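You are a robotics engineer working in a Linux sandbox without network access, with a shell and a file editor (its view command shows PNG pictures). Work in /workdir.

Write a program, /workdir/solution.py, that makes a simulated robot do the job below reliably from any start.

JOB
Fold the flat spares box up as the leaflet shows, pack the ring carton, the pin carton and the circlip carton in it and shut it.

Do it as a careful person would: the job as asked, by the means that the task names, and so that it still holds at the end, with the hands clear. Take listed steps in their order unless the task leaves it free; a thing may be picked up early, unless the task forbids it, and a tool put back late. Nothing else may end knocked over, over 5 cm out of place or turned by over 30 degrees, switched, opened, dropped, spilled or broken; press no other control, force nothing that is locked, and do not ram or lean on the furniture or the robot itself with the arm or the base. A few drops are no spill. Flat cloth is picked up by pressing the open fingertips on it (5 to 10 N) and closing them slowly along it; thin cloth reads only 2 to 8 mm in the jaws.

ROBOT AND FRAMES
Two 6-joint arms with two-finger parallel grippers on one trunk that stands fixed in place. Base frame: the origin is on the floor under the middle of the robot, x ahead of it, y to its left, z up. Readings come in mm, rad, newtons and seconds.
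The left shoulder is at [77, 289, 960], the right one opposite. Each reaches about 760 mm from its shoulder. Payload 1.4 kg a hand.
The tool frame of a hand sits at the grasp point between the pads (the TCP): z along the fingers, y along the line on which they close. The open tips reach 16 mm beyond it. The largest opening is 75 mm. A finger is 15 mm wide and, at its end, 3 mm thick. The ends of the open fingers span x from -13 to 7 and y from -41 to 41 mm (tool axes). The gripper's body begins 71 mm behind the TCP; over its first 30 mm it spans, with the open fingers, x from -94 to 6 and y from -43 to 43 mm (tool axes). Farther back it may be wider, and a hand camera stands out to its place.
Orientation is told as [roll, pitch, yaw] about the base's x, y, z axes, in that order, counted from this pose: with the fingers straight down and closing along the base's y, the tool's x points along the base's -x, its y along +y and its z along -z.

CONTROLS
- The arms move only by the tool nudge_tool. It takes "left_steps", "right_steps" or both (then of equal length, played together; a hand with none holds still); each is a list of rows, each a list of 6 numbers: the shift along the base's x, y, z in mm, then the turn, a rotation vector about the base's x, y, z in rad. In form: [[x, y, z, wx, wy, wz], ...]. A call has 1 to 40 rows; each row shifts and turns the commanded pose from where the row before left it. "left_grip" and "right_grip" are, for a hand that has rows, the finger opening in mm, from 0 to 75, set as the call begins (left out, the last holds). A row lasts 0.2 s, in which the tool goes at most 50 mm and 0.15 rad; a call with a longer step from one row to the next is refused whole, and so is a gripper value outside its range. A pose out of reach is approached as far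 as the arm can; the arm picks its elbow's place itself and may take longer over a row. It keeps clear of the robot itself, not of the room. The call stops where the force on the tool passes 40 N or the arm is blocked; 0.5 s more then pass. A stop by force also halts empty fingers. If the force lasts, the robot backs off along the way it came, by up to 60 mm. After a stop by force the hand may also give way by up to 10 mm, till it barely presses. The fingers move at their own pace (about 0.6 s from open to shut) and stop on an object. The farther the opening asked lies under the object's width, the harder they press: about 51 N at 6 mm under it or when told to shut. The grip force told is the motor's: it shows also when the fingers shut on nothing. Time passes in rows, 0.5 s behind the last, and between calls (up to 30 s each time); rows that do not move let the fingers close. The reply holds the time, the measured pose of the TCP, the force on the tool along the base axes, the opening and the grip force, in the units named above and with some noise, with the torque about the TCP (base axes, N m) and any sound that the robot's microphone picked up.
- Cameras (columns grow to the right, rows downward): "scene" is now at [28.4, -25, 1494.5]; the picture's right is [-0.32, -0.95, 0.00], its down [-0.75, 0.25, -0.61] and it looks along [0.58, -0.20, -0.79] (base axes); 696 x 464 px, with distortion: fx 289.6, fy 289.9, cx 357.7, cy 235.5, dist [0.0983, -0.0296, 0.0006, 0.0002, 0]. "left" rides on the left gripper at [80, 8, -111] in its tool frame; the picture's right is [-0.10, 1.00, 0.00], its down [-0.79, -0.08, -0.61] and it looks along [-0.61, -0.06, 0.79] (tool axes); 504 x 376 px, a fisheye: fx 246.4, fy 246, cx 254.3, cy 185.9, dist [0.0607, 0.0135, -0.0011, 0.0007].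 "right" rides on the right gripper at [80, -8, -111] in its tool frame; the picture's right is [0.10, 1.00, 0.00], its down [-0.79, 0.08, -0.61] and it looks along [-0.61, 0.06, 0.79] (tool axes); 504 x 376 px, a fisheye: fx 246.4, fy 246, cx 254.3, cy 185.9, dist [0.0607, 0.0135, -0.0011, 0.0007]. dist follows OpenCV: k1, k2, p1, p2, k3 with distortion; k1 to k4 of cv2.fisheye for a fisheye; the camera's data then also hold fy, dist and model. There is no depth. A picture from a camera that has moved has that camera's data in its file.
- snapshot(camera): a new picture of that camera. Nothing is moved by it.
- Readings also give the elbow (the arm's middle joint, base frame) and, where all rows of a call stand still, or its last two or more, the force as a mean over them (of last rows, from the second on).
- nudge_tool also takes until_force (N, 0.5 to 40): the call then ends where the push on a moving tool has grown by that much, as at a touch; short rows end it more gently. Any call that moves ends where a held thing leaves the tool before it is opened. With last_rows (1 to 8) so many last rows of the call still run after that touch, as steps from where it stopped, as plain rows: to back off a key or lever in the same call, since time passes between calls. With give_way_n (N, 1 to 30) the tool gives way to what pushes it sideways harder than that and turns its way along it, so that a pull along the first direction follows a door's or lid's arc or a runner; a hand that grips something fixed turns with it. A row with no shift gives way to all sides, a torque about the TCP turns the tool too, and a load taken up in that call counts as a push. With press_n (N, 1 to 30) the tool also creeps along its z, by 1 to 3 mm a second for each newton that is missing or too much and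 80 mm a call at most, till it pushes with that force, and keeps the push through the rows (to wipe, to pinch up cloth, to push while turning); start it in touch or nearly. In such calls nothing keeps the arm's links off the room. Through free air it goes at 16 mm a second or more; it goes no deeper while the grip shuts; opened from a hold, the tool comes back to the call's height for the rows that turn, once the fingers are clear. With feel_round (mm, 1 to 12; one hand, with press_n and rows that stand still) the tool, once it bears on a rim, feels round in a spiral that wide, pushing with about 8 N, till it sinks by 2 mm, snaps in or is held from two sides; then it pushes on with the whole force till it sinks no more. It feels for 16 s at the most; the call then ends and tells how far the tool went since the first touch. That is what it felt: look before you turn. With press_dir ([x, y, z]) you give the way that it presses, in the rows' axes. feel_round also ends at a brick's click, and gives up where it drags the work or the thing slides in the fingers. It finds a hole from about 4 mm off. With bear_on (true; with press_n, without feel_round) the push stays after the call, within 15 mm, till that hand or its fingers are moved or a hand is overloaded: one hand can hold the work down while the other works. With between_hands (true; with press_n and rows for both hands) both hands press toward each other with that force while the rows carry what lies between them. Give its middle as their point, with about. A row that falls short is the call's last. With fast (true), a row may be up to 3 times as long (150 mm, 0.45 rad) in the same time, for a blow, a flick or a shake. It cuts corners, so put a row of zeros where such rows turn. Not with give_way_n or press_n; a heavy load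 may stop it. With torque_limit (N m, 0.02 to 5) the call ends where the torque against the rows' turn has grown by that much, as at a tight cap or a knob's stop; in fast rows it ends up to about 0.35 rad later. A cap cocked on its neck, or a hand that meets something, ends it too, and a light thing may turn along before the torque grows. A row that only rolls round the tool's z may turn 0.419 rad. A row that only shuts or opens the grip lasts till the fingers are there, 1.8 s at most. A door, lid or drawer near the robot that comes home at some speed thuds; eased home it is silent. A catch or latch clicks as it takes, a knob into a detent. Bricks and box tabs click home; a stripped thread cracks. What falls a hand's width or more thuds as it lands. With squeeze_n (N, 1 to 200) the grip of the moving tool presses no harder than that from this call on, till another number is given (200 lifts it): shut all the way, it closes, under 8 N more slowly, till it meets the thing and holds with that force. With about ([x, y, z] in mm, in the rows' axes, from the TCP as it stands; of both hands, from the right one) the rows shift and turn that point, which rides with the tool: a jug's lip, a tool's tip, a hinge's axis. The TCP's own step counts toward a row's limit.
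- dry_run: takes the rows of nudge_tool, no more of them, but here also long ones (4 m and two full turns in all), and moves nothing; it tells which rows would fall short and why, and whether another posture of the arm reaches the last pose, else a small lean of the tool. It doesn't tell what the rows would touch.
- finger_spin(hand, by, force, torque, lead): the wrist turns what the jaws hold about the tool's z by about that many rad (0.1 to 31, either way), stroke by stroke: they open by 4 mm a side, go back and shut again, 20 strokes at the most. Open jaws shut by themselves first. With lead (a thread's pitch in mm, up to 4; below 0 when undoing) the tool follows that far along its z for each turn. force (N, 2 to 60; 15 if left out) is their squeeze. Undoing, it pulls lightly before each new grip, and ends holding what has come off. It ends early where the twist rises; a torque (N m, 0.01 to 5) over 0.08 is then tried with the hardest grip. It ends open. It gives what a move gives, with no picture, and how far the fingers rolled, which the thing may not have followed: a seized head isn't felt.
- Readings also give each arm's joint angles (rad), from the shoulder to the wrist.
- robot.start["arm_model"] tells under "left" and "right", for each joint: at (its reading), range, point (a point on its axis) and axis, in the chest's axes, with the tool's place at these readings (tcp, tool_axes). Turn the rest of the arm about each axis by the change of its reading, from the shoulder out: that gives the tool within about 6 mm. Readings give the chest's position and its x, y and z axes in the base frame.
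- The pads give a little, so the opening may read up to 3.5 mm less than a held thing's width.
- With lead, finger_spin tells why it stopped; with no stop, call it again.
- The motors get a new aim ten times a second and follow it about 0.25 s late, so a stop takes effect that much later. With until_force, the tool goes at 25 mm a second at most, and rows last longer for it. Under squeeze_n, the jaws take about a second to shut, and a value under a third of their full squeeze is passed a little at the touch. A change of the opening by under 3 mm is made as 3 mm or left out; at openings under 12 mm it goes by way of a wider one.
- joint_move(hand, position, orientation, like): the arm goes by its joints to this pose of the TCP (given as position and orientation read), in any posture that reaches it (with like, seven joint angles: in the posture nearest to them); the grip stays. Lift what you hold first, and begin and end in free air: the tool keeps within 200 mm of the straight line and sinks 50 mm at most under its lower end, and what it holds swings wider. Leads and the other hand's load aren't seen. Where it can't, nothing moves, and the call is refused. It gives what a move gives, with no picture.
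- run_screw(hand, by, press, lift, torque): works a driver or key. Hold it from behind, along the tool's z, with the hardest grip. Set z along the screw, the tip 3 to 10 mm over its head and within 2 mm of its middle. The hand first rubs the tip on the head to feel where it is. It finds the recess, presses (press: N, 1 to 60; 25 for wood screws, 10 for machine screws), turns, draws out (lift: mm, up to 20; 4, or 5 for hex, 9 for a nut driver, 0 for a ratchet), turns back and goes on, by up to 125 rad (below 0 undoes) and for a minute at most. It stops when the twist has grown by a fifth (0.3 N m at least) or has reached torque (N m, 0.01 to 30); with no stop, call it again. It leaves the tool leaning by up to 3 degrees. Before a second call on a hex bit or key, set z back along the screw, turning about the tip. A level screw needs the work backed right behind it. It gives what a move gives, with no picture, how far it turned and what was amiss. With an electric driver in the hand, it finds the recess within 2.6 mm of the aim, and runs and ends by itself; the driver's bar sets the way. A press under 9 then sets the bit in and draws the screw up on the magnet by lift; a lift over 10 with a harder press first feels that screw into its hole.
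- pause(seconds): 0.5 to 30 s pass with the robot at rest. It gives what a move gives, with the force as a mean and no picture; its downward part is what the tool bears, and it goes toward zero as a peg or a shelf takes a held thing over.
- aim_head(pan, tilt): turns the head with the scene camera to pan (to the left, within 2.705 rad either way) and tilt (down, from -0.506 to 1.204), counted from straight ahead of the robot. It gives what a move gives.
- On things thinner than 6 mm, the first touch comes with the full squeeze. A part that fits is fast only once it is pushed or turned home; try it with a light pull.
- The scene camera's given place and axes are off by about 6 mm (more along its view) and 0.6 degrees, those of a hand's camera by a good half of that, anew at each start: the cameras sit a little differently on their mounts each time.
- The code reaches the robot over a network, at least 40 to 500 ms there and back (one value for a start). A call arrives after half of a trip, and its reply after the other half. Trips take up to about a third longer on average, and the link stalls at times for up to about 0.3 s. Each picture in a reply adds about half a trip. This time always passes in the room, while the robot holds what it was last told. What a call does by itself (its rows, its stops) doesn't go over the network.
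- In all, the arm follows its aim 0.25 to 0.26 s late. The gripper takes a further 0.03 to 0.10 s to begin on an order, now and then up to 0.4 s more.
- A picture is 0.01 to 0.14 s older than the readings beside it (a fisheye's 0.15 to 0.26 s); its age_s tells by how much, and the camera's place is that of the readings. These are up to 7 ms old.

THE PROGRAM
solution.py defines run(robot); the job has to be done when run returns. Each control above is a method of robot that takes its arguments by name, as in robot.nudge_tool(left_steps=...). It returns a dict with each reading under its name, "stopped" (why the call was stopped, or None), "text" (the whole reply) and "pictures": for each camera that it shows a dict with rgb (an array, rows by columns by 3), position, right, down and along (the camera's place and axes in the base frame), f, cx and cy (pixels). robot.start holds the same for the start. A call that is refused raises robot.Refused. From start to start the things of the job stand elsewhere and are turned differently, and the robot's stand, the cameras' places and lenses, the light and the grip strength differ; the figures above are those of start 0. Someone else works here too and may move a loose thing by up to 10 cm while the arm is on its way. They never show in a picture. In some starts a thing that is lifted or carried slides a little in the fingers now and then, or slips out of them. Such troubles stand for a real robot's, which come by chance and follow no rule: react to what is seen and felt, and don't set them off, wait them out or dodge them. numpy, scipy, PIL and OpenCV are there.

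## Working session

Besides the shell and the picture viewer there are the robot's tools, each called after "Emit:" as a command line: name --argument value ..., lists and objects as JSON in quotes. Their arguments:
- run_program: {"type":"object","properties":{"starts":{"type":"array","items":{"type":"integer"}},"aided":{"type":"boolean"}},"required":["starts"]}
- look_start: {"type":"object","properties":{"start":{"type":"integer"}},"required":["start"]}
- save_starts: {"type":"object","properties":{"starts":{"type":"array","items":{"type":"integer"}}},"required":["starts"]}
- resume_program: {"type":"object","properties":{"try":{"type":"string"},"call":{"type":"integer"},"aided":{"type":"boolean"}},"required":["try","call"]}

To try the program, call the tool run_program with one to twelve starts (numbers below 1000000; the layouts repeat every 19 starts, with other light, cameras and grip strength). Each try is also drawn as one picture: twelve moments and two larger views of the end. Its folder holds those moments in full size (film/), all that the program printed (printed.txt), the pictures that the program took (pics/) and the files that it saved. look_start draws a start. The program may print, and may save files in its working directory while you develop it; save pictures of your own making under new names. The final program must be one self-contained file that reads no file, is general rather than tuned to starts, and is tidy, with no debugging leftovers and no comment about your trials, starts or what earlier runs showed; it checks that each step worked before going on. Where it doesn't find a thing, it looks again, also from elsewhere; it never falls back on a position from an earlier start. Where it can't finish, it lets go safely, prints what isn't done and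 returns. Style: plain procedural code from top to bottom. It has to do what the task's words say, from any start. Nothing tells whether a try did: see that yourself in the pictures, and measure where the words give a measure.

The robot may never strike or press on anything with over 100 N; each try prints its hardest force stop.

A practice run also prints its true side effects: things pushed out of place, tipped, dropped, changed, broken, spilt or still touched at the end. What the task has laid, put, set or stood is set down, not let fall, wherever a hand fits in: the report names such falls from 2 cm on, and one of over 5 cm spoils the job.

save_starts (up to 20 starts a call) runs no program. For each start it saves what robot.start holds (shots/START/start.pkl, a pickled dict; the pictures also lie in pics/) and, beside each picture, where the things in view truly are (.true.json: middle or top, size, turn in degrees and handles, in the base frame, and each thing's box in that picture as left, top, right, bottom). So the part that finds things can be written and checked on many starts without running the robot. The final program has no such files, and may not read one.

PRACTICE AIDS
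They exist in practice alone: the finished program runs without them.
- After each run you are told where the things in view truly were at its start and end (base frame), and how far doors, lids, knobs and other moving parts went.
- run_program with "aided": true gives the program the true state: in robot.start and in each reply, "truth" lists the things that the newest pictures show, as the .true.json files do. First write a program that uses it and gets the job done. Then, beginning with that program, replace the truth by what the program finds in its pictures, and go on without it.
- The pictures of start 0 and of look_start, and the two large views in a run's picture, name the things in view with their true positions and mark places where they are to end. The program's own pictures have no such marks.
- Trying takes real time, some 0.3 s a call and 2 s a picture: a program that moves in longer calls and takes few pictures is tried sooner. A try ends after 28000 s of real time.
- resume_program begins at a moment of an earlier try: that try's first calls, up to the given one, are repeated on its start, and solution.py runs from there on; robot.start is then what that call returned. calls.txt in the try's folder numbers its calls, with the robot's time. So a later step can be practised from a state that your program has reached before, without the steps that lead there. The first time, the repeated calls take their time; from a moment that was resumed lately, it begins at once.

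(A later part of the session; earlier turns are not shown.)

Emit:
run_program --starts '[46,48,52,41,47,56,43,39,45,51]' --aided true

```text
start 46: the program ran to its end; ended at 1256 s after 646 calls; force stops 0; side effects: none; picture: runs/090_start46/film.png
truly, at the start (base frame, mm): flat spares box middle [317.0, 106.0, 741.0], turned -22.0 degrees; ring carton middle [224.0, -187.0, 749.0], turned -103.0 degrees; flat spares box inside top [318.0, 108.0, 743.0], turned -22.0 degrees; pin carton middle [206.0, -80.0, 750.0], turned -97.0 degrees; circlip carton middle [395.0, -174.0, 749.0], turned -171.0 degrees; flat spares box back wall middle [353.0, 195.0, 741.0], turned to -0.0 degrees (shut 90.0, open 0.0); flat spares box left side middle [205.0, 151.0, 741.0], turned to 0.0 degrees (shut 90.0, open 0.0); flat spares box right front ear middle [394.0, -28.0, 741.0], turned to -0.0 degrees (shut 90.0, open 0.0); flat spares box front wall middle [282.0, 17.0, 741.0], turned to -0.0 degrees (shut 90.0, open 0.0); flat spares box left back ear middle [240.0, 239.0, 741.0], turned to 0.0 degrees (shut 90.0, open 0.0); flat spares box inner wall middle [262.0, -33.0, 741.0], turned to -0.0 degrees (shut 90.0, open 0.0); flat spares box right side middle [430.0, 62.0, 741.0], turned to 0.0 degrees (shut 90.0, open 0.0); flat spares box wall top middle [272.0, -8.0, 741.0], turned to -0.0 degrees (shut 90.0, open 0.0); flat spares box left front ear middle [170.0, 60.0, 741.0], turned to -0.0 degrees (shut 90.0, open 0.0); flat spares box right back ear middle [464.0, 151.0, 741.0], turned to 0.0 degrees (shut 90.0, open 0.0); flat spares box lid middle [386.0, 280.0, 741.0], turned to -0.0 degrees (shut 90.0, open 0.0)
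truly, at the end (base frame, mm): flat spares box middle [413.0, 49.0, 741.0], turned 1.0 degrees; flat spares box inside top [413.0, 51.0, 743.0], turned 1.0 degrees; flat spares box left back ear middle [342.0, 116.0, 766.0], turned to 89.4 degrees (shut 90.0, open 0.0); flat spares box back wall middle [411.0, 122.0, 766.0], turned to 87.4 degrees (shut 90.0, open 0.0); flat spares box lid middle [413.0, 56.0, 789.0], turned to 93.2 degrees (shut 90.0, open 0.0); leaflet middle [634.0, 200.0, 873.0], turned -90.0 degrees; flat spares box left lid wing middle [320.0, 52.0, 771.0], turned to 88.6 degrees (shut 90.0, open 0.0); flat spares box left side middle [316.0, 48.0, 766.0], turned to 89.6 degrees (shut 90.0, open 0.0)
truly, parts that move: flat spares box back wall turns from 90 (shut) to 0 (open) degrees: -0 at the start, -0.4 to 90.6 on the way, 87.4 at the end; flat spares box left side turns from 90 (shut) to 0 (open) degrees: 0 at the start, 0 to 134.3 on the way, 89.6 at the end; flat spares box right front ear turns from 90 (shut) to 0 (open) degrees: -0 at the start, -0 to 132.6 on the way, 89.6 at the end; flat spares box front wall turns from 90 (shut) to 0 (open) degrees: -0 at the start, -0.1 to 100.3 on the way, 89.4 at the end; flat spares box left back ear turns from 90 (shut) to 0 (open) degrees: 0 at the start, -0.4 to 155.7 on the way, 89.4 at the end; flat spares box inner wall turns from 90 (shut) to 0 (open) degrees: -0 at the start, -0 to 109.4 on the way, 89.3 at the end; flat spares box right side turns from 90 (shut) to 0 (open) degrees: 0 at the start, 0 to 130 on the way, 89.6 at the end; flat spares box wall top turns from 90 (shut) to 0 (open) degrees: -0 at the start, -0 to 98.1 on the way, 89.9 at the end

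start 48: the program ran to its end; ended at 1429 s after 695 calls; force stops 0; side effects: none; picture: runs/090_start48/film.png
truly, at the start (base frame, mm): flat spares box middle [331.0, 113.0, 741.0], turned 15.0 degrees; ring carton middle [319.0, -183.0, 749.0], turned 128.0 degrees; flat spares box inside top [331.0, 114.0, 743.0], turned 15.0 degrees; pin carton middle [199.0, -94.0, 750.0], turned -164.0 degrees; circlip carton middle [416.0, -123.0, 749.0], turned 89.0 degrees; flat spares box back wall middle [307.0, 205.0, 741.0], turned to -0.0 degrees (shut 90.0, open 0.0); flat spares box left side middle [214.0, 82.0, 741.0], turned to 0.0 degrees (shut 90.0, open 0.0); flat spares box front wall middle [355.0, 20.0, 741.0], turned to -0.0 degrees (shut 90.0, open 0.0); flat spares box wall top middle [362.0, -7.0, 741.0], turned to -0.0 degrees (shut 90.0, open 0.0); flat spares box left back ear middle [191.0, 175.0, 741.0], turned to 0.0 degrees (shut 90.0, open 0.0); flat spares box right side middle [448.0, 143.0, 741.0], turned to 0.0 degrees (shut 90.0, open 0.0); flat spares box inner wall middle [369.0, -33.0, 741.0], turned to -0.0 degrees (shut 90.0, open 0.0); flat spares box left front ear middle [239.0, -12.0, 741.0], turned to -0.0 degrees (shut 90.0, open 0.0); flat spares box right back ear middle [424.0, 235.0, 741.0], turned to 0.0 degrees (shut 90.0, open 0.0); flat spares box right front ear middle [472.0, 49.0, 741.0], turned to -0.0 degrees (shut 90.0, open 0.0); flat spares box lid middle [284.0, 293.0, 741.0], turned to -0.0 degrees (shut 90.0, open 0.0)
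truly, at the end (base frame, mm): flat spares box middle [424.0, 61.0, 741.0], turned 83.0 degrees; ring carton middle [411.0, 15.0, 752.0], turned 175.0 degrees; flat spares box inside top [422.0, 61.0, 743.0], turned 83.0 degrees; pin carton middle [437.0, 121.0, 753.0], turned -1.0 degrees; circlip carton middle [418.0, 79.0, 752.0], turned 175.0 degrees; flat spares box right lid wing middle [280.0, 170.0, 823.0], turned to 90.0 degrees (shut 90.0, open 0.0); flat spares box lid flap middle [213.0, 86.0, 870.0], turned to 57.7 degrees (shut 90.0, open 0.0); flat spares box right back ear middle [365.0, 139.0, 766.0], turned to 91.7 degrees (shut 90.0, open 0.0); flat spares box right side middle [435.0, 158.0, 766.0], turned to 88.7 degrees (shut 90.0, open 0.0); flat spares box lid middle [260.0, 80.0, 808.0], turned to 11.5 degrees (shut 90.0, open 0.0); leaflet middle [614.0, 177.0, 873.0], turned -91.0 degrees; flat spares box back wall middle [332.0, 72.0, 753.0], turned to 28.7 degrees (shut 90.0, open 0.0); flat spares box left lid wing middle [259.0, -13.0, 823.0], turned to 87.6 degrees (shut 90.0, open 0.0)
truly, parts that move: flat spares box back wall turns from 90 (shut) to 0 (open) degrees: -0 at the start, -0.9 to 90.6 on the way, 28.7 at the end; flat spares box left side turns from 90 (shut) to 0 (open) degrees: 0 at the start, 0 to 127.5 on the way, 88.7 at the end; flat spares box front wall turns from 90 (shut) to 0 (open) degrees: -0 at the start, -0 to 90 on the way, 89.6 at the end; flat spares box wall top turns from 90 (shut) to 0 (open) degrees: -0 at the start, -0 to 82.7 on the way, 76.3 at the end; flat spares box left back ear turns from 90 (shut) to 0 (open) degrees: 0 at the start, 0 to 155.7 on the way, 91.4 at the end; flat spares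 box right side turns from 90 (shut) to 0 (open) degrees: 0 at the start, 0 to 130.5 on the way, 88.7 at the end; flat spares box inner wall turns from 90 (shut) to 0 (open) degrees: -0 at the start, -1.3 to 109.6 on the way, 102.6 at the end; flat spares box left front ear turns from 90 (shut) to 0 (open) degrees: -0 at the start, -0 to 146.6 on the way, 89.6 at the end

start 52: the program ran to its end; ended at 1389 s after 629 calls; force stops 0; side effects: none; picture: runs/090_start52/film.png
truly, at the start (base frame, mm): flat spares box middle [301.0, 43.0, 741.0], turned 7.0 degrees; ring carton middle [238.0, -277.0, 749.0], turned -94.0 degrees; flat spares box inside top [301.0, 45.0, 743.0], turned 7.0 degrees; pin carton middle [200.0, -173.0, 750.0], turned 138.0 degrees; circlip carton middle [333.0, -280.0, 749.0], turned -172.0 degrees; flat spares box front wall middle [312.0, -52.0, 741.0], turned to -0.0 degrees (shut 90.0, open 0.0); flat spares box wall top middle [315.0, -79.0, 741.0], turned to -0.0 degrees (shut 90.0, open 0.0); flat spares box left side middle [181.0, 29.0, 741.0], turned to 0.0 degrees (shut 90.0, open 0.0); flat spares box left front ear middle [192.0, -68.0, 741.0], turned to -0.0 degrees (shut 90.0, open 0.0); flat spares box inner wall middle [318.0, -106.0, 741.0], turned to -0.0 degrees (shut 90.0, open 0.0); flat spares box back wall middle [290.0, 138.0, 741.0], turned to -0.0 degrees (shut 90.0, open 0.0); flat spares box right side middle [421.0, 57.0, 741.0], turned to 0.0 degrees (shut 90.0, open 0.0); flat spares box right front ear middle [432.0, -40.0, 741.0], turned to -0.0 degrees (shut 90.0, open 0.0); flat spares box left back ear middle [170.0, 124.0, 741.0], turned to 0.0 degrees (shut 90.0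, open 0.0); flat spares box right back ear middle [410.0, 151.0, 741.0], turned to 0.0 degrees (shut 90.0, open 0.0); flat spares box lid middle [280.0, 228.0, 741.0], turned to -0.0 degrees (shut 90.0, open 0.0)
truly, at the end (base frame, mm): flat spares box middle [397.0, 48.0, 741.0], turned -1.0 degrees; flat spares box inside top [397.0, 50.0, 743.0], turned -1.0 degrees; flat spares box left back ear middle [328.0, 118.0, 766.0], turned to 89.5 degrees (shut 90.0, open 0.0); flat spares box back wall middle [398.0, 121.0, 766.0], turned to 87.5 degrees (shut 90.0, open 0.0); flat spares box lid middle [397.0, 55.0, 786.0], turned to 95.1 degrees (shut 90.0, open 0.0); flat spares box left lid wing middle [304.0, 55.0, 768.0], turned to 88.1 degrees (shut 90.0, open 0.0); flat spares box left side middle [300.0, 50.0, 766.0], turned to 89.7 degrees (shut 90.0, open 0.0); leaflet middle [614.0, 135.0, 873.0], turned -87.0 degrees
truly, parts that move: flat spares box front wall turns from 90 (shut) to 0 (open) degrees: -0 at the start, -0.1 to 97.9 on the way, 89.4 at the end; flat spares box wall top turns from 90 (shut) to 0 (open) degrees: -0 at the start, -0 to 98.1 on the way, 89.2 at the end; flat spares box left side turns from 90 (shut) to 0 (open) degrees: 0 at the start, 0 to 132.9 on the way, 89.7 at the end; flat spares box left front ear turns from 90 (shut) to 0 (open) degrees: -0 at the start, -0 to 132 on the way, 89.6 at the end; flat spares box inner wall turns from 90 (shut) to 0 (open) degrees: -0 at the start, -0 to 110.1 on the way, 90 at the end; flat spares box back wall turns from 90 (shut) to 0 (open) degrees: -0 at the start, -0.9 to 90.7 on the way, 87.5 at the end; flat spares box right side turns from 90 (shut) to 0 (open) degrees: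 0 at the start, 0 to 131.2 on the way, 89.7 at the end; flat spares box right front ear turns from 90 (shut) to 0 (open) degrees: -0 at the start, -0 to 130.8 on the way, 89.6 at the end

start 41: the program ran to its end; ended at 1043 s after 396 calls; force stops 0; side effects: none; picture: runs/090_start41/film.png
truly, at the start (base frame, mm): flat spares box middle [465.0, 247.0, 741.0], turned -160.0 degrees; ring carton middle [431.0, -119.0, 749.0], turned -96.0 degrees; flat spares box inside top [466.0, 245.0, 743.0], turned -160.0 degrees; pin carton middle [531.0, -169.0, 750.0], turned 56.0 degrees; circlip carton middle [362.0, -14.0, 749.0], turned 164.0 degrees; flat spares box right side middle [352.0, 205.0, 741.0], turned to 0.0 degrees (shut 90.0, open 0.0); flat spares box right front ear middle [318.0, 297.0, 741.0], turned to -0.0 degrees (shut 90.0, open 0.0); flat spares box front wall middle [432.0, 337.0, 741.0], turned to -0.0 degrees (shut 90.0, open 0.0); flat spares box right back ear middle [385.0, 116.0, 741.0], turned to 0.0 degrees (shut 90.0, open 0.0); flat spares box wall top middle [422.0, 363.0, 741.0], turned to -0.0 degrees (shut 90.0, open 0.0); flat spares box inner wall middle [413.0, 388.0, 741.0], turned to 0.0 degrees (shut 90.0, open 0.0); flat spares box back wall middle [498.0, 157.0, 741.0], turned to -0.0 degrees (shut 90.0, open 0.0); flat spares box left side middle [578.0, 289.0, 741.0], turned to 0.0 degrees (shut 90.0, open 0.0); flat spares box right lid wing middle [427.0, 31.0, 741.0], turned to 0.0 degrees (shut 90.0, open 0.0); flat spares box left front ear middle [544.0, 380.0, 741.0], turned to -0.0 degrees (shut 90.0, open 0.0); flat spares box lid middle [530.0, 72.0, 741.0], turned to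 0.0 degrees (shut 90.0, open 0.0)
truly, at the end (base frame, mm): flat spares box middle [430.0, 122.0, 742.0], turned -9.0 degrees; ring carton middle [431.0, -119.0, 749.0], turned -96.0 degrees; flat spares box inside top [430.0, 124.0, 743.0], turned -9.0 degrees; pin carton middle [531.0, -169.0, 750.0], turned 56.0 degrees; circlip carton middle [362.0, -14.0, 749.0], turned 164.0 degrees; flat spares box left lid wing middle [352.0, 327.0, 742.0], turned to 0.1 degrees (shut 90.0, open 0.0); flat spares box left back ear middle [360.0, 210.0, 775.0], turned to 75.2 degrees (shut 90.0, open 0.0); flat spares box lid flap middle [475.0, 391.0, 742.0], turned to 0.1 degrees (shut 90.0, open 0.0); flat spares box lid middle [460.0, 306.0, 741.0], turned to 0.0 degrees (shut 90.0, open 0.0); flat spares box back wall middle [446.0, 216.0, 741.0], turned to -0.0 degrees (shut 90.0, open 0.0); flat spares box left side middle [324.0, 139.0, 763.0], turned to 63.5 degrees (shut 90.0, open 0.0); flat spares box right back ear middle [524.0, 180.0, 775.0], turned to 79.4 degrees (shut 90.0, open 0.0); flat spares box right lid wing middle [570.0, 291.0, 742.0], turned to 0.2 degrees (shut 90.0, open 0.0); flat spares box left front ear middle [338.0, 64.0, 776.0], turned to 81.6 degrees (shut 90.0, open 0.0); flat spares box inner wall middle [414.0, 27.0, 813.0], turned to 1.5 degrees (shut 90.0, open 0.0); flat spares box wall top middle [414.0, 27.0, 786.0], turned to 28.1 degrees (shut 90.0, open 0.0)
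truly, parts that move: flat spares box right side turns from 90 (shut) to 0 (open) degrees: 0 at the start, 0 to 134.2 on the way, 63.4 at the end; flat spares box right front ear turns from 90 (shut) to 0 (open) degrees: -0 at the start, -0.3 to 147 on the way, 81.6 at the end; flat spares box front wall turns from 90 (shut) to 0 (open) degrees: -0 at the start, -0 to 107.1 on the way, 59.7 at the end; flat spares box right back ear turns from 90 (shut) to 0 (open) degrees: 0 at the start, -0.3 to 137.4 on the way, 79.4 at the end; flat spares box wall top turns from 90 (shut) to 0 (open) degrees: -0 at the start, -0 to 52.1 on the way, 28.1 at the end; flat spares box inner wall turns from 90 (shut) to 0 (open) degrees: 0 at the start, -1.4 to 14.9 on the way, 1.5 at the end; flat spares box back wall turns from 90 (shut) to 0 (open) degrees: -0 at the start, -1 to -0 on the way, -0 at the end; flat spares box left side turns from 90 (shut) to 0 (open) degrees: 0 at the start, 0 to 134.5 on the way, 63.5 at the end

start 47: the program ran to its end; ended at 1251 s after 617 calls; force stops 1, the hardest at 40 N; side effects: none; picture: runs/090_start47/film.png
truly, at the start (base frame, mm): flat spares box middle [494.0, 115.0, 741.0], turned 0.0 degrees; ring carton middle [457.0, -171.0, 749.0], turned -111.0 degrees; flat spares box inside top [494.0, 117.0, 743.0], turned 0.0 degrees; pin carton middle [669.0, -77.0, 750.0], turned 164.0 degrees; circlip carton middle [362.0, -132.0, 749.0], turned -41.0 degrees; flat spares box left back ear middle [373.0, 210.0, 741.0], turned to 0.0 degrees (shut 90.0, open 0.0); flat spares box left side middle [374.0, 114.0, 741.0], turned to 0.0 degrees (shut 90.0, open 0.0); flat spares box left lid wing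 middle [383.0, 304.0, 741.0], turned to 0.0 degrees (shut 90.0, open 0.0); flat spares box left front ear middle [374.0, 17.0, 741.0], turned to -0.0 degrees (shut 90.0, open 0.0); flat spares box back wall middle [494.0, 211.0, 741.0], turned to -0.0 degrees (shut 90.0, open 0.0); flat spares box lid middle [493.0, 301.0, 741.0], turned to 0.0 degrees (shut 90.0, open 0.0); flat spares box inner wall middle [495.0, -35.0, 741.0], turned to 0.0 degrees (shut 90.0, open 0.0); flat spares box front wall middle [495.0, 19.0, 741.0], turned to -0.0 degrees (shut 90.0, open 0.0); flat spares box wall top middle [495.0, -8.0, 741.0], turned to -0.0 degrees (shut 90.0, open 0.0); flat spares box lid flap middle [493.0, 387.0, 741.0], turned to 0.0 degrees (shut 90.0, open 0.0); flat spares box right back ear middle [614.0, 211.0, 741.0], turned to 0.0 degrees (shut 90.0, open 0.0)
truly, at the end (base frame, mm): flat spares box inside top [445.0, 32.0, 743.0], turned 25.0 degrees; flat spares box back wall middle [416.0, 97.0, 766.0], turned to 87.5 degrees (shut 90.0, open 0.0); flat spares box lid middle [443.0, 37.0, 787.0], turned to 94.6 degrees (shut 90.0, open 0.0)
truly, parts that move: flat spares box left back ear turns from 90 (shut) to 0 (open) degrees: 0 at the start, -2.1 to 152.3 on the way, 89.6 at the end; flat spares box left side turns from 90 (shut) to 0 (open) degrees: 0 at the start, 0 to 135.4 on the way, 89.6 at the end; flat spares box left lid wing turns from 90 (shut) to 0 (open) degrees: 0 at the start, -0.9 to 150.7 on the way, 87.8 at the end; flat spares box left front ear turns from 90 (shut) to 0 (open) degrees: -0 at the start, -2.1 to 126.6 on the way, 89.6 at the end; flat spares box back wall turns from 90 (shut) to 0 (open) degrees: -0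 at the start, -0.6 to 90.5 on the way, 87.5 at the end; flat spares box lid turns from 90 (shut) to 0 (open) degrees: 0 at the start, -0.1 to 94.7 on the way, 94.6 at the end; flat spares box inner wall turns from 90 (shut) to 0 (open) degrees: 0 at the start, 0 to 107.4 on the way, 98.4 at the end; flat spares box front wall turns from 90 (shut) to 0 (open) degrees: -0 at the start, -0.1 to 98.8 on the way, 89.5 at the end

start 56: the program ran to its end; ended at 1572 s after 752 calls; force stops 1, the hardest at 40 N; side effects: none; picture: runs/090_start56/film.png
truly, at the start (base frame, mm): flat spares box middle [338.0, 138.0, 741.0], turned 24.0 degrees; ring carton middle [473.0, -67.0, 749.0], turned -132.0 degrees; flat spares box inside top [338.0, 140.0, 743.0], turned 24.0 degrees; pin carton middle [530.0, -123.0, 750.0], turned 74.0 degrees; circlip carton middle [567.0, -29.0, 749.0], turned 55.0 degrees; flat spares box back wall middle [300.0, 226.0, 741.0], turned to -0.0 degrees (shut 90.0, open 0.0); flat spares box right back ear middle [410.0, 274.0, 741.0], turned to 0.0 degrees (shut 90.0, open 0.0); flat spares box right side middle [449.0, 187.0, 741.0], turned to 0.0 degrees (shut 90.0, open 0.0); flat spares box left front ear middle [267.0, 1.0, 741.0], turned to -0.0 degrees (shut 90.0, open 0.0); flat spares box lid middle [263.0, 309.0, 741.0], turned to -0.0 degrees (shut 90.0, open 0.0); flat spares box front wall middle [377.0, 51.0, 741.0], turned to -0.0 degrees (shut 90.0, open 0.0); flat spares box left back ear middle [190.0, 177.0, 741.0], turned to 0.0 degrees (shut 90.0, open 0.0); flat spares box left side middle [228.0, 90.0, 741.0], turned to 0.0 degrees (shut 90.0, open 0.0); flat spares box inner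 wall middle [399.0, 1.0, 741.0], turned to -0.0 degrees (shut 90.0, open 0.0); flat spares box right lid wing middle [363.0, 356.0, 741.0], turned to 0.0 degrees (shut 90.0, open 0.0); flat spares box wall top middle [388.0, 26.0, 741.0], turned to -0.0 degrees (shut 90.0, open 0.0)
truly, at the end (base frame, mm): flat spares box middle [427.0, 41.0, 741.0], turned -4.0 degrees; ring carton middle [380.0, 50.0, 752.0], turned -93.0 degrees; flat spares box inside top [427.0, 42.0, 743.0], turned -4.0 degrees; pin carton middle [492.0, 43.0, 753.0], turned 85.0 degrees; circlip carton middle [446.0, 42.0, 752.0], turned 87.0 degrees; leaflet middle [536.0, 433.0, 873.0], turned -46.0 degrees; flat spares box left lid wing middle [339.0, 112.0, 841.0], turned to 87.4 degrees (shut 90.0, open 0.0); flat spares box lid flap middle [430.0, 89.0, 919.0], turned to 38.2 degrees (shut 90.0, open 0.0); flat spares box lid middle [433.0, 123.0, 844.0], turned to 53.7 degrees (shut 90.0, open 0.0); flat spares box left back ear middle [362.0, 114.0, 766.0], turned to 88.5 degrees (shut 90.0, open 0.0); flat spares box back wall middle [433.0, 127.0, 761.0], turned to 52.0 degrees (shut 90.0, open 0.0); flat spares box right lid wing middle [524.0, 99.0, 841.0], turned to 86.9 degrees (shut 90.0, open 0.0); flat spares box left side middle [330.0, 47.0, 766.0], turned to 88.9 degrees (shut 90.0, open 0.0); flat spares box right back ear middle [501.0, 104.0, 766.0], turned to 88.4 degrees (shut 90.0, open 0.0); flat spares box wall top middle [422.0, -28.0, 790.0], turned to 83.7 degrees (shut 90.0, open 0.0)
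truly, parts that move: flat spares box back wall turns from 90 (shut) to 0 (open) degrees: -0 at the start, -0.3 to 90.7 on the way, 52 at the end; flat spares box right back ear turns from 90 (shut) to 0 (open) degrees: 0 at the start, 0 to 161.3 on the way, 88.4 at the end; flat spares box right side turns from 90 (shut) to 0 (open) degrees: 0 at the start, 0 to 130.2 on the way, 88.9 at the end; flat spares box left front ear turns from 90 (shut) to 0 (open) degrees: -0 at the start, -0 to 147.1 on the way, 89.6 at the end; flat spares box lid turns from 90 (shut) to 0 (open) degrees: -0 at the start, -0 to 88.9 on the way, 53.7 at the end; flat spares box front wall turns from 90 (shut) to 0 (open) degrees: -0 at the start, -9.1 to 98.2 on the way, 89.4 at the end; flat spares box left back ear turns from 90 (shut) to 0 (open) degrees: 0 at the start, -2.8 to 159.2 on the way, 88.5 at the end; flat spares box left side turns from 90 (shut) to 0 (open) degrees: 0 at the start, 0 to 133.3 on the way, 88.9 at the end

start 43: the program ran to its end; ended at 1586 s after 764 calls; force stops 0; side effects: none; picture: runs/090_start43/film.png
truly, at the start (base frame, mm): flat spares box middle [367.0, 73.0, 741.0], turned 40.0 degrees; ring carton middle [548.0, -103.0, 749.0], turned 148.0 degrees; flat spares box inside top [366.0, 74.0, 743.0], turned 40.0 degrees; pin carton middle [608.0, 44.0, 750.0], turned 177.0 degrees; circlip carton middle [419.0, -175.0, 749.0], turned 180.0 degrees; flat spares box back wall middle [306.0, 146.0, 741.0], turned to -0.0 degrees (shut 90.0, open 0.0); flat spares box left back ear middle [214.0, 68.0, 741.0], turned to 0.0 degrees (shut 90.0, open 0.0); flat spares box lid middle [247.0, 215.0, 741.0],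 turned to 0.0 degrees (shut 90.0, open 0.0); flat spares box left side middle [275.0, -5.0, 741.0], turned to 0.0 degrees (shut 90.0, open 0.0); flat spares box left front ear middle [338.0, -79.0, 741.0], turned to -0.0 degrees (shut 90.0, open 0.0); flat spares box right back ear middle [398.0, 223.0, 741.0], turned to 0.0 degrees (shut 90.0, open 0.0); flat spares box left lid wing middle [161.0, 147.0, 741.0], turned to 0.0 degrees (shut 90.0, open 0.0); flat spares box right side middle [460.0, 151.0, 741.0], turned to 0.0 degrees (shut 90.0, open 0.0); flat spares box right lid wing middle [330.0, 289.0, 741.0], turned to 0.0 degrees (shut 90.0, open 0.0); flat spares box front wall middle [429.0, 0.0, 741.0], turned to -0.0 degrees (shut 90.0, open 0.0); flat spares box wall top middle [447.0, -21.0, 741.0], turned to -0.0 degrees (shut 90.0, open 0.0)
truly, at the end (base frame, mm): flat spares box inside top [478.0, 3.0, 743.0], turned 27.0 degrees; leaflet middle [452.0, 400.0, 873.0], turned -34.0 degrees; flat spares box left front ear middle [451.0, -91.0, 766.0], turned to 89.6 degrees (shut 90.0, open 0.0); flat spares box back wall middle [446.0, 66.0, 766.0], turned to 87.5 degrees (shut 90.0, open 0.0); flat spares box left side middle [393.0, -43.0, 766.0], turned to 89.7 degrees (shut 90.0, open 0.0); flat spares box left lid wing middle [395.0, -37.0, 768.0], turned to 87.8 degrees (shut 90.0, open 0.0)
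truly, parts that move: flat spares box back wall turns from 90 (shut) to 0 (open) degrees: -0 at the start, -0.4 to 90.6 on the way, 87.5 at the end; flat spares box left back ear turns from 90 (shut) to 0 (open) degrees: 0 at the start, -2.7 to 157.3 on the way, 89.6 at the end; flat spares box lid turns from 90 (shut) to 0 (open) degrees: 0 at the start, 0 to 95 on the way, 95 at the end; flat spares box left side turns from 90 (shut) to 0 (open) degrees: 0 at the start, 0 to 135.8 on the way, 89.7 at the end; flat spares box left front ear turns from 90 (shut) to 0 (open) degrees: -0 at the start, -2.7 to 125.7 on the way, 89.6 at the end; flat spares box right back ear turns from 90 (shut) to 0 (open) degrees: 0 at the start, 0 to 155.1 on the way, 89.6 at the end; flat spares box left lid wing turns from 90 (shut) to 0 (open) degrees: 0 at the start, -0.4 to 151.8 on the way, 87.8 at the end; flat spares box right side turns from 90 (shut) to 0 (open) degrees: 0 at the start, 0 to 131.3 on the way, 89.7 at the end

start 39: the program ran to its end; ended at 1730 s after 611 calls; force stops 0; side effects: none; picture: runs/090_start39/film.png
truly, at the start (base frame, mm): flat spares box middle [490.0, 120.0, 741.0], turned 4.0 degrees; ring carton middle [612.0, -178.0, 749.0], turned -52.0 degrees; flat spares box inside top [490.0, 122.0, 743.0], turned 4.0 degrees; pin carton middle [485.0, -88.0, 750.0], turned 15.0 degrees; circlip carton middle [445.0, -173.0, 749.0], turned -140.0 degrees; flat spares box left side middle [370.0, 112.0, 741.0], turned to 0.0 degrees (shut 90.0, open 0.0); flat spares box left back ear middle [364.0, 207.0, 741.0], turned to 0.0 degrees (shut 90.0, open 0.0); flat spares box left front ear middle [376.0, 15.0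, 741.0], turned to -0.0 degrees (shut 90.0, open 0.0); flat spares box left lid wing middle [368.0, 302.0, 741.0], turned to 0.0 degrees (shut 90.0, open 0.0); flat spares box inner wall middle [500.0, -30.0, 741.0], turned to -0.0 degrees (shut 90.0, open 0.0); flat spares box back wall middle [484.0, 216.0, 741.0], turned to -0.0 degrees (shut 90.0, open 0.0); flat spares box wall top middle [498.0, -3.0, 741.0], turned to -0.0 degrees (shut 90.0, open 0.0); flat spares box front wall middle [497.0, 25.0, 741.0], turned to -0.0 degrees (shut 90.0, open 0.0); flat spares box lid middle [478.0, 306.0, 741.0], turned to 0.0 degrees (shut 90.0, open 0.0); flat spares box lid flap middle [473.0, 392.0, 741.0], turned to 0.0 degrees (shut 90.0, open 0.0); flat spares box right side middle [611.0, 128.0, 741.0], turned to 0.0 degrees (shut 90.0, open 0.0)
truly, at the end (base frame, mm): flat spares box middle [446.0, 217.0, 742.0], turned -9.0 degrees; ring carton middle [612.0, -178.0, 749.0], turned -52.0 degrees; flat spares box inside top [446.0, 219.0, 743.0], turned -9.0 degrees; pin carton middle [485.0, -88.0, 750.0], turned 15.0 degrees; circlip carton middle [445.0, -173.0, 749.0], turned -140.0 degrees; flat spares box left back ear middle [380.0, 305.0, 772.0], turned to 73.3 degrees (shut 90.0, open 0.0); flat spares box left lid wing middle [368.0, 422.0, 742.0], turned to 0.1 degrees (shut 90.0, open 0.0); flat spares box left side middle [344.0, 234.0, 765.0], turned to 72.6 degrees (shut 90.0, open 0.0); flat spares box lid middle [476.0, 401.0, 741.0], turned to 0.0 degrees (shut 90.0, open 0.0); flat spares box back wall middle [461.0, 312.0, 741.0], turned to -0.0 degrees (shut 90.0, open 0.0); flat spares box left front ear middle [361.0, 170.0, 773.0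], turned to 106.0 degrees (shut 90.0, open 0.0); flat spares box inner wall middle [437.0, 161.0, 799.0], turned to 0.7 degrees (shut 90.0, open 0.0); flat spares box lid flap middle [490.0, 486.0, 741.0], turned to 0.0 degrees (shut 90.0, open 0.0); flat spares box right back ear middle [535.0, 277.0, 772.0], turned to 79.3 degrees (shut 90.0, open 0.0); flat spares box wall top middle [433.0, 136.0, 789.0], turned to 83.7 degrees (shut 90.0, open 0.0); flat spares box front wall middle [434.0, 140.0, 765.0], turned to 73.2 degrees (shut 90.0, open 0.0)
truly, parts that move: flat spares box left side turns from 90 (shut) to 0 (open) degrees: 0 at the start, 0 to 134.4 on the way, 72.6 at the end; flat spares box left back ear turns from 90 (shut) to 0 (open) degrees: 0 at the start, -0.9 to 127.8 on the way, 73.3 at the end; flat spares box left front ear turns from 90 (shut) to 0 (open) degrees: -0 at the start, -0.9 to 171.8 on the way, 106 at the end; flat spares box left lid wing turns from 90 (shut) to 0 (open) degrees: 0 at the start, 0 to 0.1 on the way, 0.1 at the end; flat spares box inner wall turns from 90 (shut) to 0 (open) degrees: -0 at the start, -1.3 to 14.4 on the way, 0.7 at the end; flat spares box back wall turns from 90 (shut) to 0 (open) degrees: -0 at the start, -0.3 to 0.3 on the way, -0 at the end; flat spares box wall top turns from 90 (shut) to 0 (open) degrees: -0 at the start, -0 to 143.4 on the way, 83.7 at the end; flat spares box front wall turns from 90 (shut) to 0 (open) degrees: -0 at the start, -0 to 127.8 on the way, 73.2 at the end

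start 45: the program ran to its end; ended at 1586 s after 709 calls; force stops 0; side effects: none; picture: runs/090_start45/film.png
truly, at the start (base frame, mm): flat spares box middle [509.0, 208.0, 741.0], turned 13.0 degrees; ring carton middle [574.0, -42.0, 749.0], turned 146.0 degrees; flat spares box inside top [509.0, 210.0, 743.0], turned 13.0 degrees; pin carton middle [499.0, -83.0, 750.0], turned 90.0 degrees; circlip carton middle [517.0, -164.0, 749.0], turned 143.0 degrees; flat spares box left back ear middle [370.0, 274.0, 741.0], turned to 0.0 degrees (shut 90.0, open 0.0); flat spares box left side middle [392.0, 181.0, 741.0], turned to 0.0 degrees (shut 90.0, open 0.0); flat spares box back wall middle [488.0, 301.0, 741.0], turned to -0.0 degrees (shut 90.0, open 0.0); flat spares box left lid wing middle [359.0, 368.0, 741.0], turned to 0.0 degrees (shut 90.0, open 0.0); flat spares box left front ear middle [414.0, 86.0, 741.0], turned to -0.0 degrees (shut 90.0, open 0.0); flat spares box lid middle [467.0, 390.0, 741.0], turned to 0.0 degrees (shut 90.0, open 0.0); flat spares box front wall middle [531.0, 115.0, 741.0], turned to -0.0 degrees (shut 90.0, open 0.0); flat spares box wall top middle [537.0, 88.0, 741.0], turned to -0.0 degrees (shut 90.0, open 0.0); flat spares box inner wall middle [543.0, 62.0, 741.0], turned to 0.0 degrees (shut 90.0, open 0.0); flat spares box right back ear middle [605.0, 328.0, 741.0], turned to 0.0 degrees (shut 90.0, open 0.0); flat spares box lid flap middle [448.0, 473.0, 741.0], turned to 0.0 degrees (shut 90.0, open 0.0)
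truly, at the end (base frame, mm): flat spares box middle [460.0, 47.0, 741.0], turned 30.0 degrees; ring carton middle [414.0, 23.0, 752.0], turned 120.0 degrees; flat spares box inside top [459.0, 48.0, 743.0], turned 30.0 degrees; pin carton middle [514.0, 83.0, 753.0], turned 124.0 degrees; circlip carton middle [465.0, 54.0, 752.0], turned 120.0 degrees; flat spares box lid flap middle [424.0, 107.0, 920.0], turned to 54.2 degrees (shut 90.0, open 0.0); flat spares box lid middle [412.0, 128.0, 845.0], turned to 45.9 degrees (shut 90.0, open 0.0); flat spares box right lid wing middle [500.0, 159.0, 846.0], turned to 90.4 degrees (shut 90.0, open 0.0); flat spares box left lid wing middle [341.0, 66.0, 846.0], turned to 88.6 degrees (shut 90.0, open 0.0); flat spares box back wall middle [416.0, 122.0, 760.0], turned to 50.6 degrees (shut 90.0, open 0.0); flat spares box right back ear middle [485.0, 141.0, 765.0], turned to 89.9 degrees (shut 90.0, open 0.0); flat spares box left back ear middle [366.0, 70.0, 765.0], turned to 91.2 degrees (shut 90.0, open 0.0)
truly, parts that move: flat spares box left back ear turns from 90 (shut) to 0 (open) degrees: 0 at the start, -0.2 to 156.7 on the way, 91.2 at the end; flat spares box left side turns from 90 (shut) to 0 (open) degrees: 0 at the start, 0 to 134.2 on the way, 90.7 at the end; flat spares box back wall turns from 90 (shut) to 0 (open) degrees: -0 at the start, -0.2 to 90.6 on the way, 50.6 at the end; flat spares box left lid wing turns from 90 (shut) to 0 (open) degrees: 0 at the start, -2.5 to 153.1 on the way, 88.6 at the end; flat spares box left front ear turns from 90 (shut) to 0 (open) degrees: -0 at the start, -0.3 to 129 on the way, 89.6 at the end; flat spares box lid turns from 90 (shut) to 0 (open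) degrees: 0 at the start, -0.1 to 79.2 on the way, 45.9 at the end; flat spares box front wall turns from 90 (shut) to 0 (open) degrees: -0 at the start, -0 to 98 on the way, 89.4 at the end; flat spares box wall top turns from 90 (shut) to 0 (open) degrees: -0 at the start, -0 to 97.5 on the way, 86.6 at the end

start 51: the program ran to its end; ended at 1479 s after 738 calls; force stops 0; side effects: none; picture: runs/090_start51/film.png
truly, at the start (base frame, mm): flat spares box middle [459.0, 157.0, 741.0], turned 20.0 degrees; ring carton middle [509.0, -105.0, 749.0], turned 111.0 degrees; flat spares box inside top [458.0, 159.0, 743.0], turned 20.0 degrees; pin carton middle [408.0, -192.0, 750.0], turned -41.0 degrees; circlip carton middle [630.0, -114.0, 749.0], turned -91.0 degrees; flat spares box left back ear middle [314.0, 206.0, 741.0], turned to 0.0 degrees (shut 90.0, open 0.0); flat spares box left side middle [345.0, 117.0, 741.0], turned to 0.0 degrees (shut 90.0, open 0.0); flat spares box left lid wing middle [292.0, 299.0, 741.0], turned to 0.0 degrees (shut 90.0, open 0.0); flat spares box left front ear middle [378.0, 25.0, 741.0], turned to -0.0 degrees (shut 90.0, open 0.0); flat spares box back wall middle [427.0, 247.0, 741.0], turned to -0.0 degrees (shut 90.0, open 0.0); flat spares box lid middle [397.0, 333.0, 741.0], turned to -0.0 degrees (shut 90.0, open 0.0); flat spares box front wall middle [491.0, 67.0, 741.0], turned to -0.0 degrees (shut 90.0, open 0.0); flat spares box wall top middle [500.0, 41.0, 741.0], turned to -0.0 degrees (shut 90.0, open 0.0); flat spares box inner wall middle [509.0, 16.0, 741.0], turned to -0.0 degrees (shut 90.0, open 0.0); flat spares box lid flap middle [368.0, 414.0, 741.0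], turned to 0.0 degrees (shut 90.0, open 0.0); flat spares box right back ear middle [541.0, 287.0, 741.0], turned to 0.0 degrees (shut 90.0, open 0.0)
truly, at the end (base frame, mm): flat spares box inside top [437.0, 42.0, 743.0], turned 25.0 degrees; flat spares box back wall middle [407.0, 106.0, 766.0], turned to 87.5 degrees (shut 90.0, open 0.0); flat spares box lid middle [435.0, 47.0, 786.0], turned to 95.0 degrees (shut 90.0, open 0.0)
truly, parts that move: flat spares box left back ear turns from 90 (shut) to 0 (open) degrees: 0 at the start, -0.2 to 154 on the way, 89.4 at the end; flat spares box left side turns from 90 (shut) to 0 (open) degrees: 0 at the start, 0 to 134.2 on the way, 89.7 at the end; flat spares box left lid wing turns from 90 (shut) to 0 (open) degrees: 0 at the start, -1.1 to 150.6 on the way, 87.8 at the end; flat spares box left front ear turns from 90 (shut) to 0 (open) degrees: -0 at the start, -0.2 to 141.7 on the way, 89.6 at the end; flat spares box back wall turns from 90 (shut) to 0 (open) degrees: -0 at the start, -0.4 to 90.6 on the way, 87.5 at the end; flat spares box lid turns from 90 (shut) to 0 (open) degrees: -0 at the start, -0 to 95 on the way, 95 at the end; flat spares box front wall turns from 90 (shut) to 0 (open) degrees: -0 at the start, -0 to 103.9 on the way, 89.4 at the end; flat spares box wall top turns from 90 (shut) to 0 (open) degrees: -0 at the start, -0 to 98.8 on the way, 90.6 at the end
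```

```bash
cd /workdir; ./p "" 130 '!!|--- (end|fail)|Error|stopped|thud'
```

```text
== 090_start39
 367 !! the inner wall does not go down  s- 36 fe- 150 s+ 36 fe+ 150 fr 127 rim 34 in 1
 434 !! the inner wall does not go down  s- 35 s+ 35 fr 128 rim 36 in 1
 465 !! the inner wall was not caught  s- 54 fe- 170 fe+ 115 fr 73 rim 84 in 1
 532 !! the inner wall does not go down  s- 92 fe- 132 s+ 92 fe+ 126 fr 82 rim 97
 601 !! the inner wall does not go down  s- 92 s+ 92 rim 90
 611 !! the inner wall's tabs have not clicked home 
--- fail at call 611, clock 1729
== 090_start41
 339 !! the inner wall does not go down  fe- 107 fe+ 107 fr 95 rim 37 in 1
 376 !! the inner wall was not caught  s- 64 fe- 147 s+ 64 fe+ 147 fr 107
 384 !! the hands cannot get at the box 
 388 !! the hands cannot get at the box 
 392 !! the hands cannot get at the box 
 396 !! the inner wall's tabs have not clicked home 
--- fail at call 396, clock 1041
== 090_start43
 523 !! the box does not look as it should  bk -0 lid 18
--- end at call 760, clock 1570
== 090_start45
 413 !! the hands cannot get at the box 
 607 !! the flap did not go over the front wall 
 644 !! the right hand cannot reach where it is needed 
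 667 !! the right hand cannot reach where it is needed 
 701 !! the right hand cannot reach where it is needed 
 709 !! the lid does not stay shut 
--- fail at call 709, clock 1584
== 090_start46
   [496] stopped in row 3 (right hand): the held thing left the tool; the commanded pose is now the measured one
 497 !! a carton is not in the jaws 
--- end at call 642, clock 1240
== 090_start47
      press[w74.5 g0 z25 I80,-1.1 O155,-3.4 t0] shut[w65.9 g7 z27 I86,-1.3 O152,-3.3 t-0]    [51] stopped in row 12 (left hand): t
--- end at call 613, clock 1236
== 090_start48
 351 !! the box does not look as it should  fe+ 76 fr 36 rim 5 in 1
 474 !! the hands cannot get at the box 
   [612] stopped in row 4 (right hand): the held thing left the tool; the commanded pose is now the measured one
 612 !! a carton is not in the jaws 
 677 !! the hands cannot get at the box 
 683 !! the hands cannot get at the box 
 687 !! the hands cannot get at the box 
 691 !! the hands cannot get at the box 
 695 !! the lid does not stay shut 
--- fail at call 695, clock 1429
== 090_start51
 249 !! the box does not look as it should  s+ 75
--- end at call 734, clock 1464
== 090_start52
--- end at call 625, clock 1372
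== 090_start56
 323 !! the box does not look as it should 
 556 !! a carton is not in the jaws  bk 15
 662 !! the box does not look as it should 
   [678] stopped in row 3 (left hand): the force on the tool passed its limit at 40 N (the readings are from after the stop); the 
 678 !! the left hand was stopped at the box 
 742 !! the box does not look as it should  bk 78 lid 59 flp 38
--- end at call 752, clock 1572
```

```bash
cd /workdir && wc -l src/*.py && ls runs | tail -15 && cat build.py && cat p
```

```text
   303 src/a_base.py
   218 src/b_state.py
   258 src/c_vision.py
   163 src/d_things.py
   200 src/e_motion.py
   215 src/f_clear.py
   135 src/g_survey.py
   174 src/h_hold.py
   270 src/i_fold.py
    75 src/i_pry.py
   185 src/j_slide.py
   249 src/k_walls.py
   185 src/l_lid.py
   193 src/m_pack.py
   194 src/n_shut.py
    91 src/z_dev.py
  3108 total
085_start37
086_start37
087_start37
088_start37
089_start37
090_start39
090_start41
090_start43
090_start45
090_start46
090_start47
090_start48
090_start51
090_start52
090_start56
#!/usr/bin/env python3
"""build.py EXPERIMENT [RUN LABEL]: joins src/*.py and a dev script into solution.py"""
import sys,glob,base64,pickle
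parts=[f for f in sorted(glob.glob('/workdir/src/[a-y]_*.py'))]
s=''.join(open(f).read() for f in parts)
if sys.argv[1]!='final':
    res='None'
    if len(sys.argv)>2:
        d=sorted(glob.glob('/workdir/runs/'+(sys.argv[2] if '_' in sys.argv[2] else '%03d_*'%int(sys.argv[2]))))[0]
        b=open(f'{d}/ckpt_{sys.argv[3]}.pkl','rb').read()
        res=repr((sys.argv[4] if len(sys.argv)>4 else '',base64.b64encode(b).decode())); print('resume',d.split('/')[-1],'call',pickle.loads(b)[0])
    s+='\n\nRESUME = '+res+'\n'+open('/workdir/src/z_dev.py').read()+open('/workdir/dev/common.py').read()+'\n\n'+open(f'/workdir/dev/{sys.argv[1]}.py').read()
open('/workdir/solution.py','w').write(s.rstrip()+'\n')
compile(s,'solution.py','exec')
import os,builtins,dis,types
os.makedirs('/tmp/chk',exist_ok=True); os.chdir('/tmp/chk'); g={'__name__':'x'}; code=compile(s,'solution.py','exec'); exec(code,g)
def names(c):
    for i in dis.get_instructions(c):
        if i.opname=='LOAD_GLOBAL' and i.argval not in g and not hasattr(builtins,i.argval): print('UNDEFINED',i.argval,'in',c.co_name)
    for k in c.co_consts:
        if isinstance(k,types.CodeType): names(k)
names(code)
#!/bin/bash
n=${1:-$(ls /workdir/runs | tail -1 | cut -c1-3)}
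for d in /workdir/runs/${n}*; do echo "== $(basename $d)"; grep -v '^$' $d/out.txt | grep -E "${3:-.}" | cut -c1-${2:-230}; done
```

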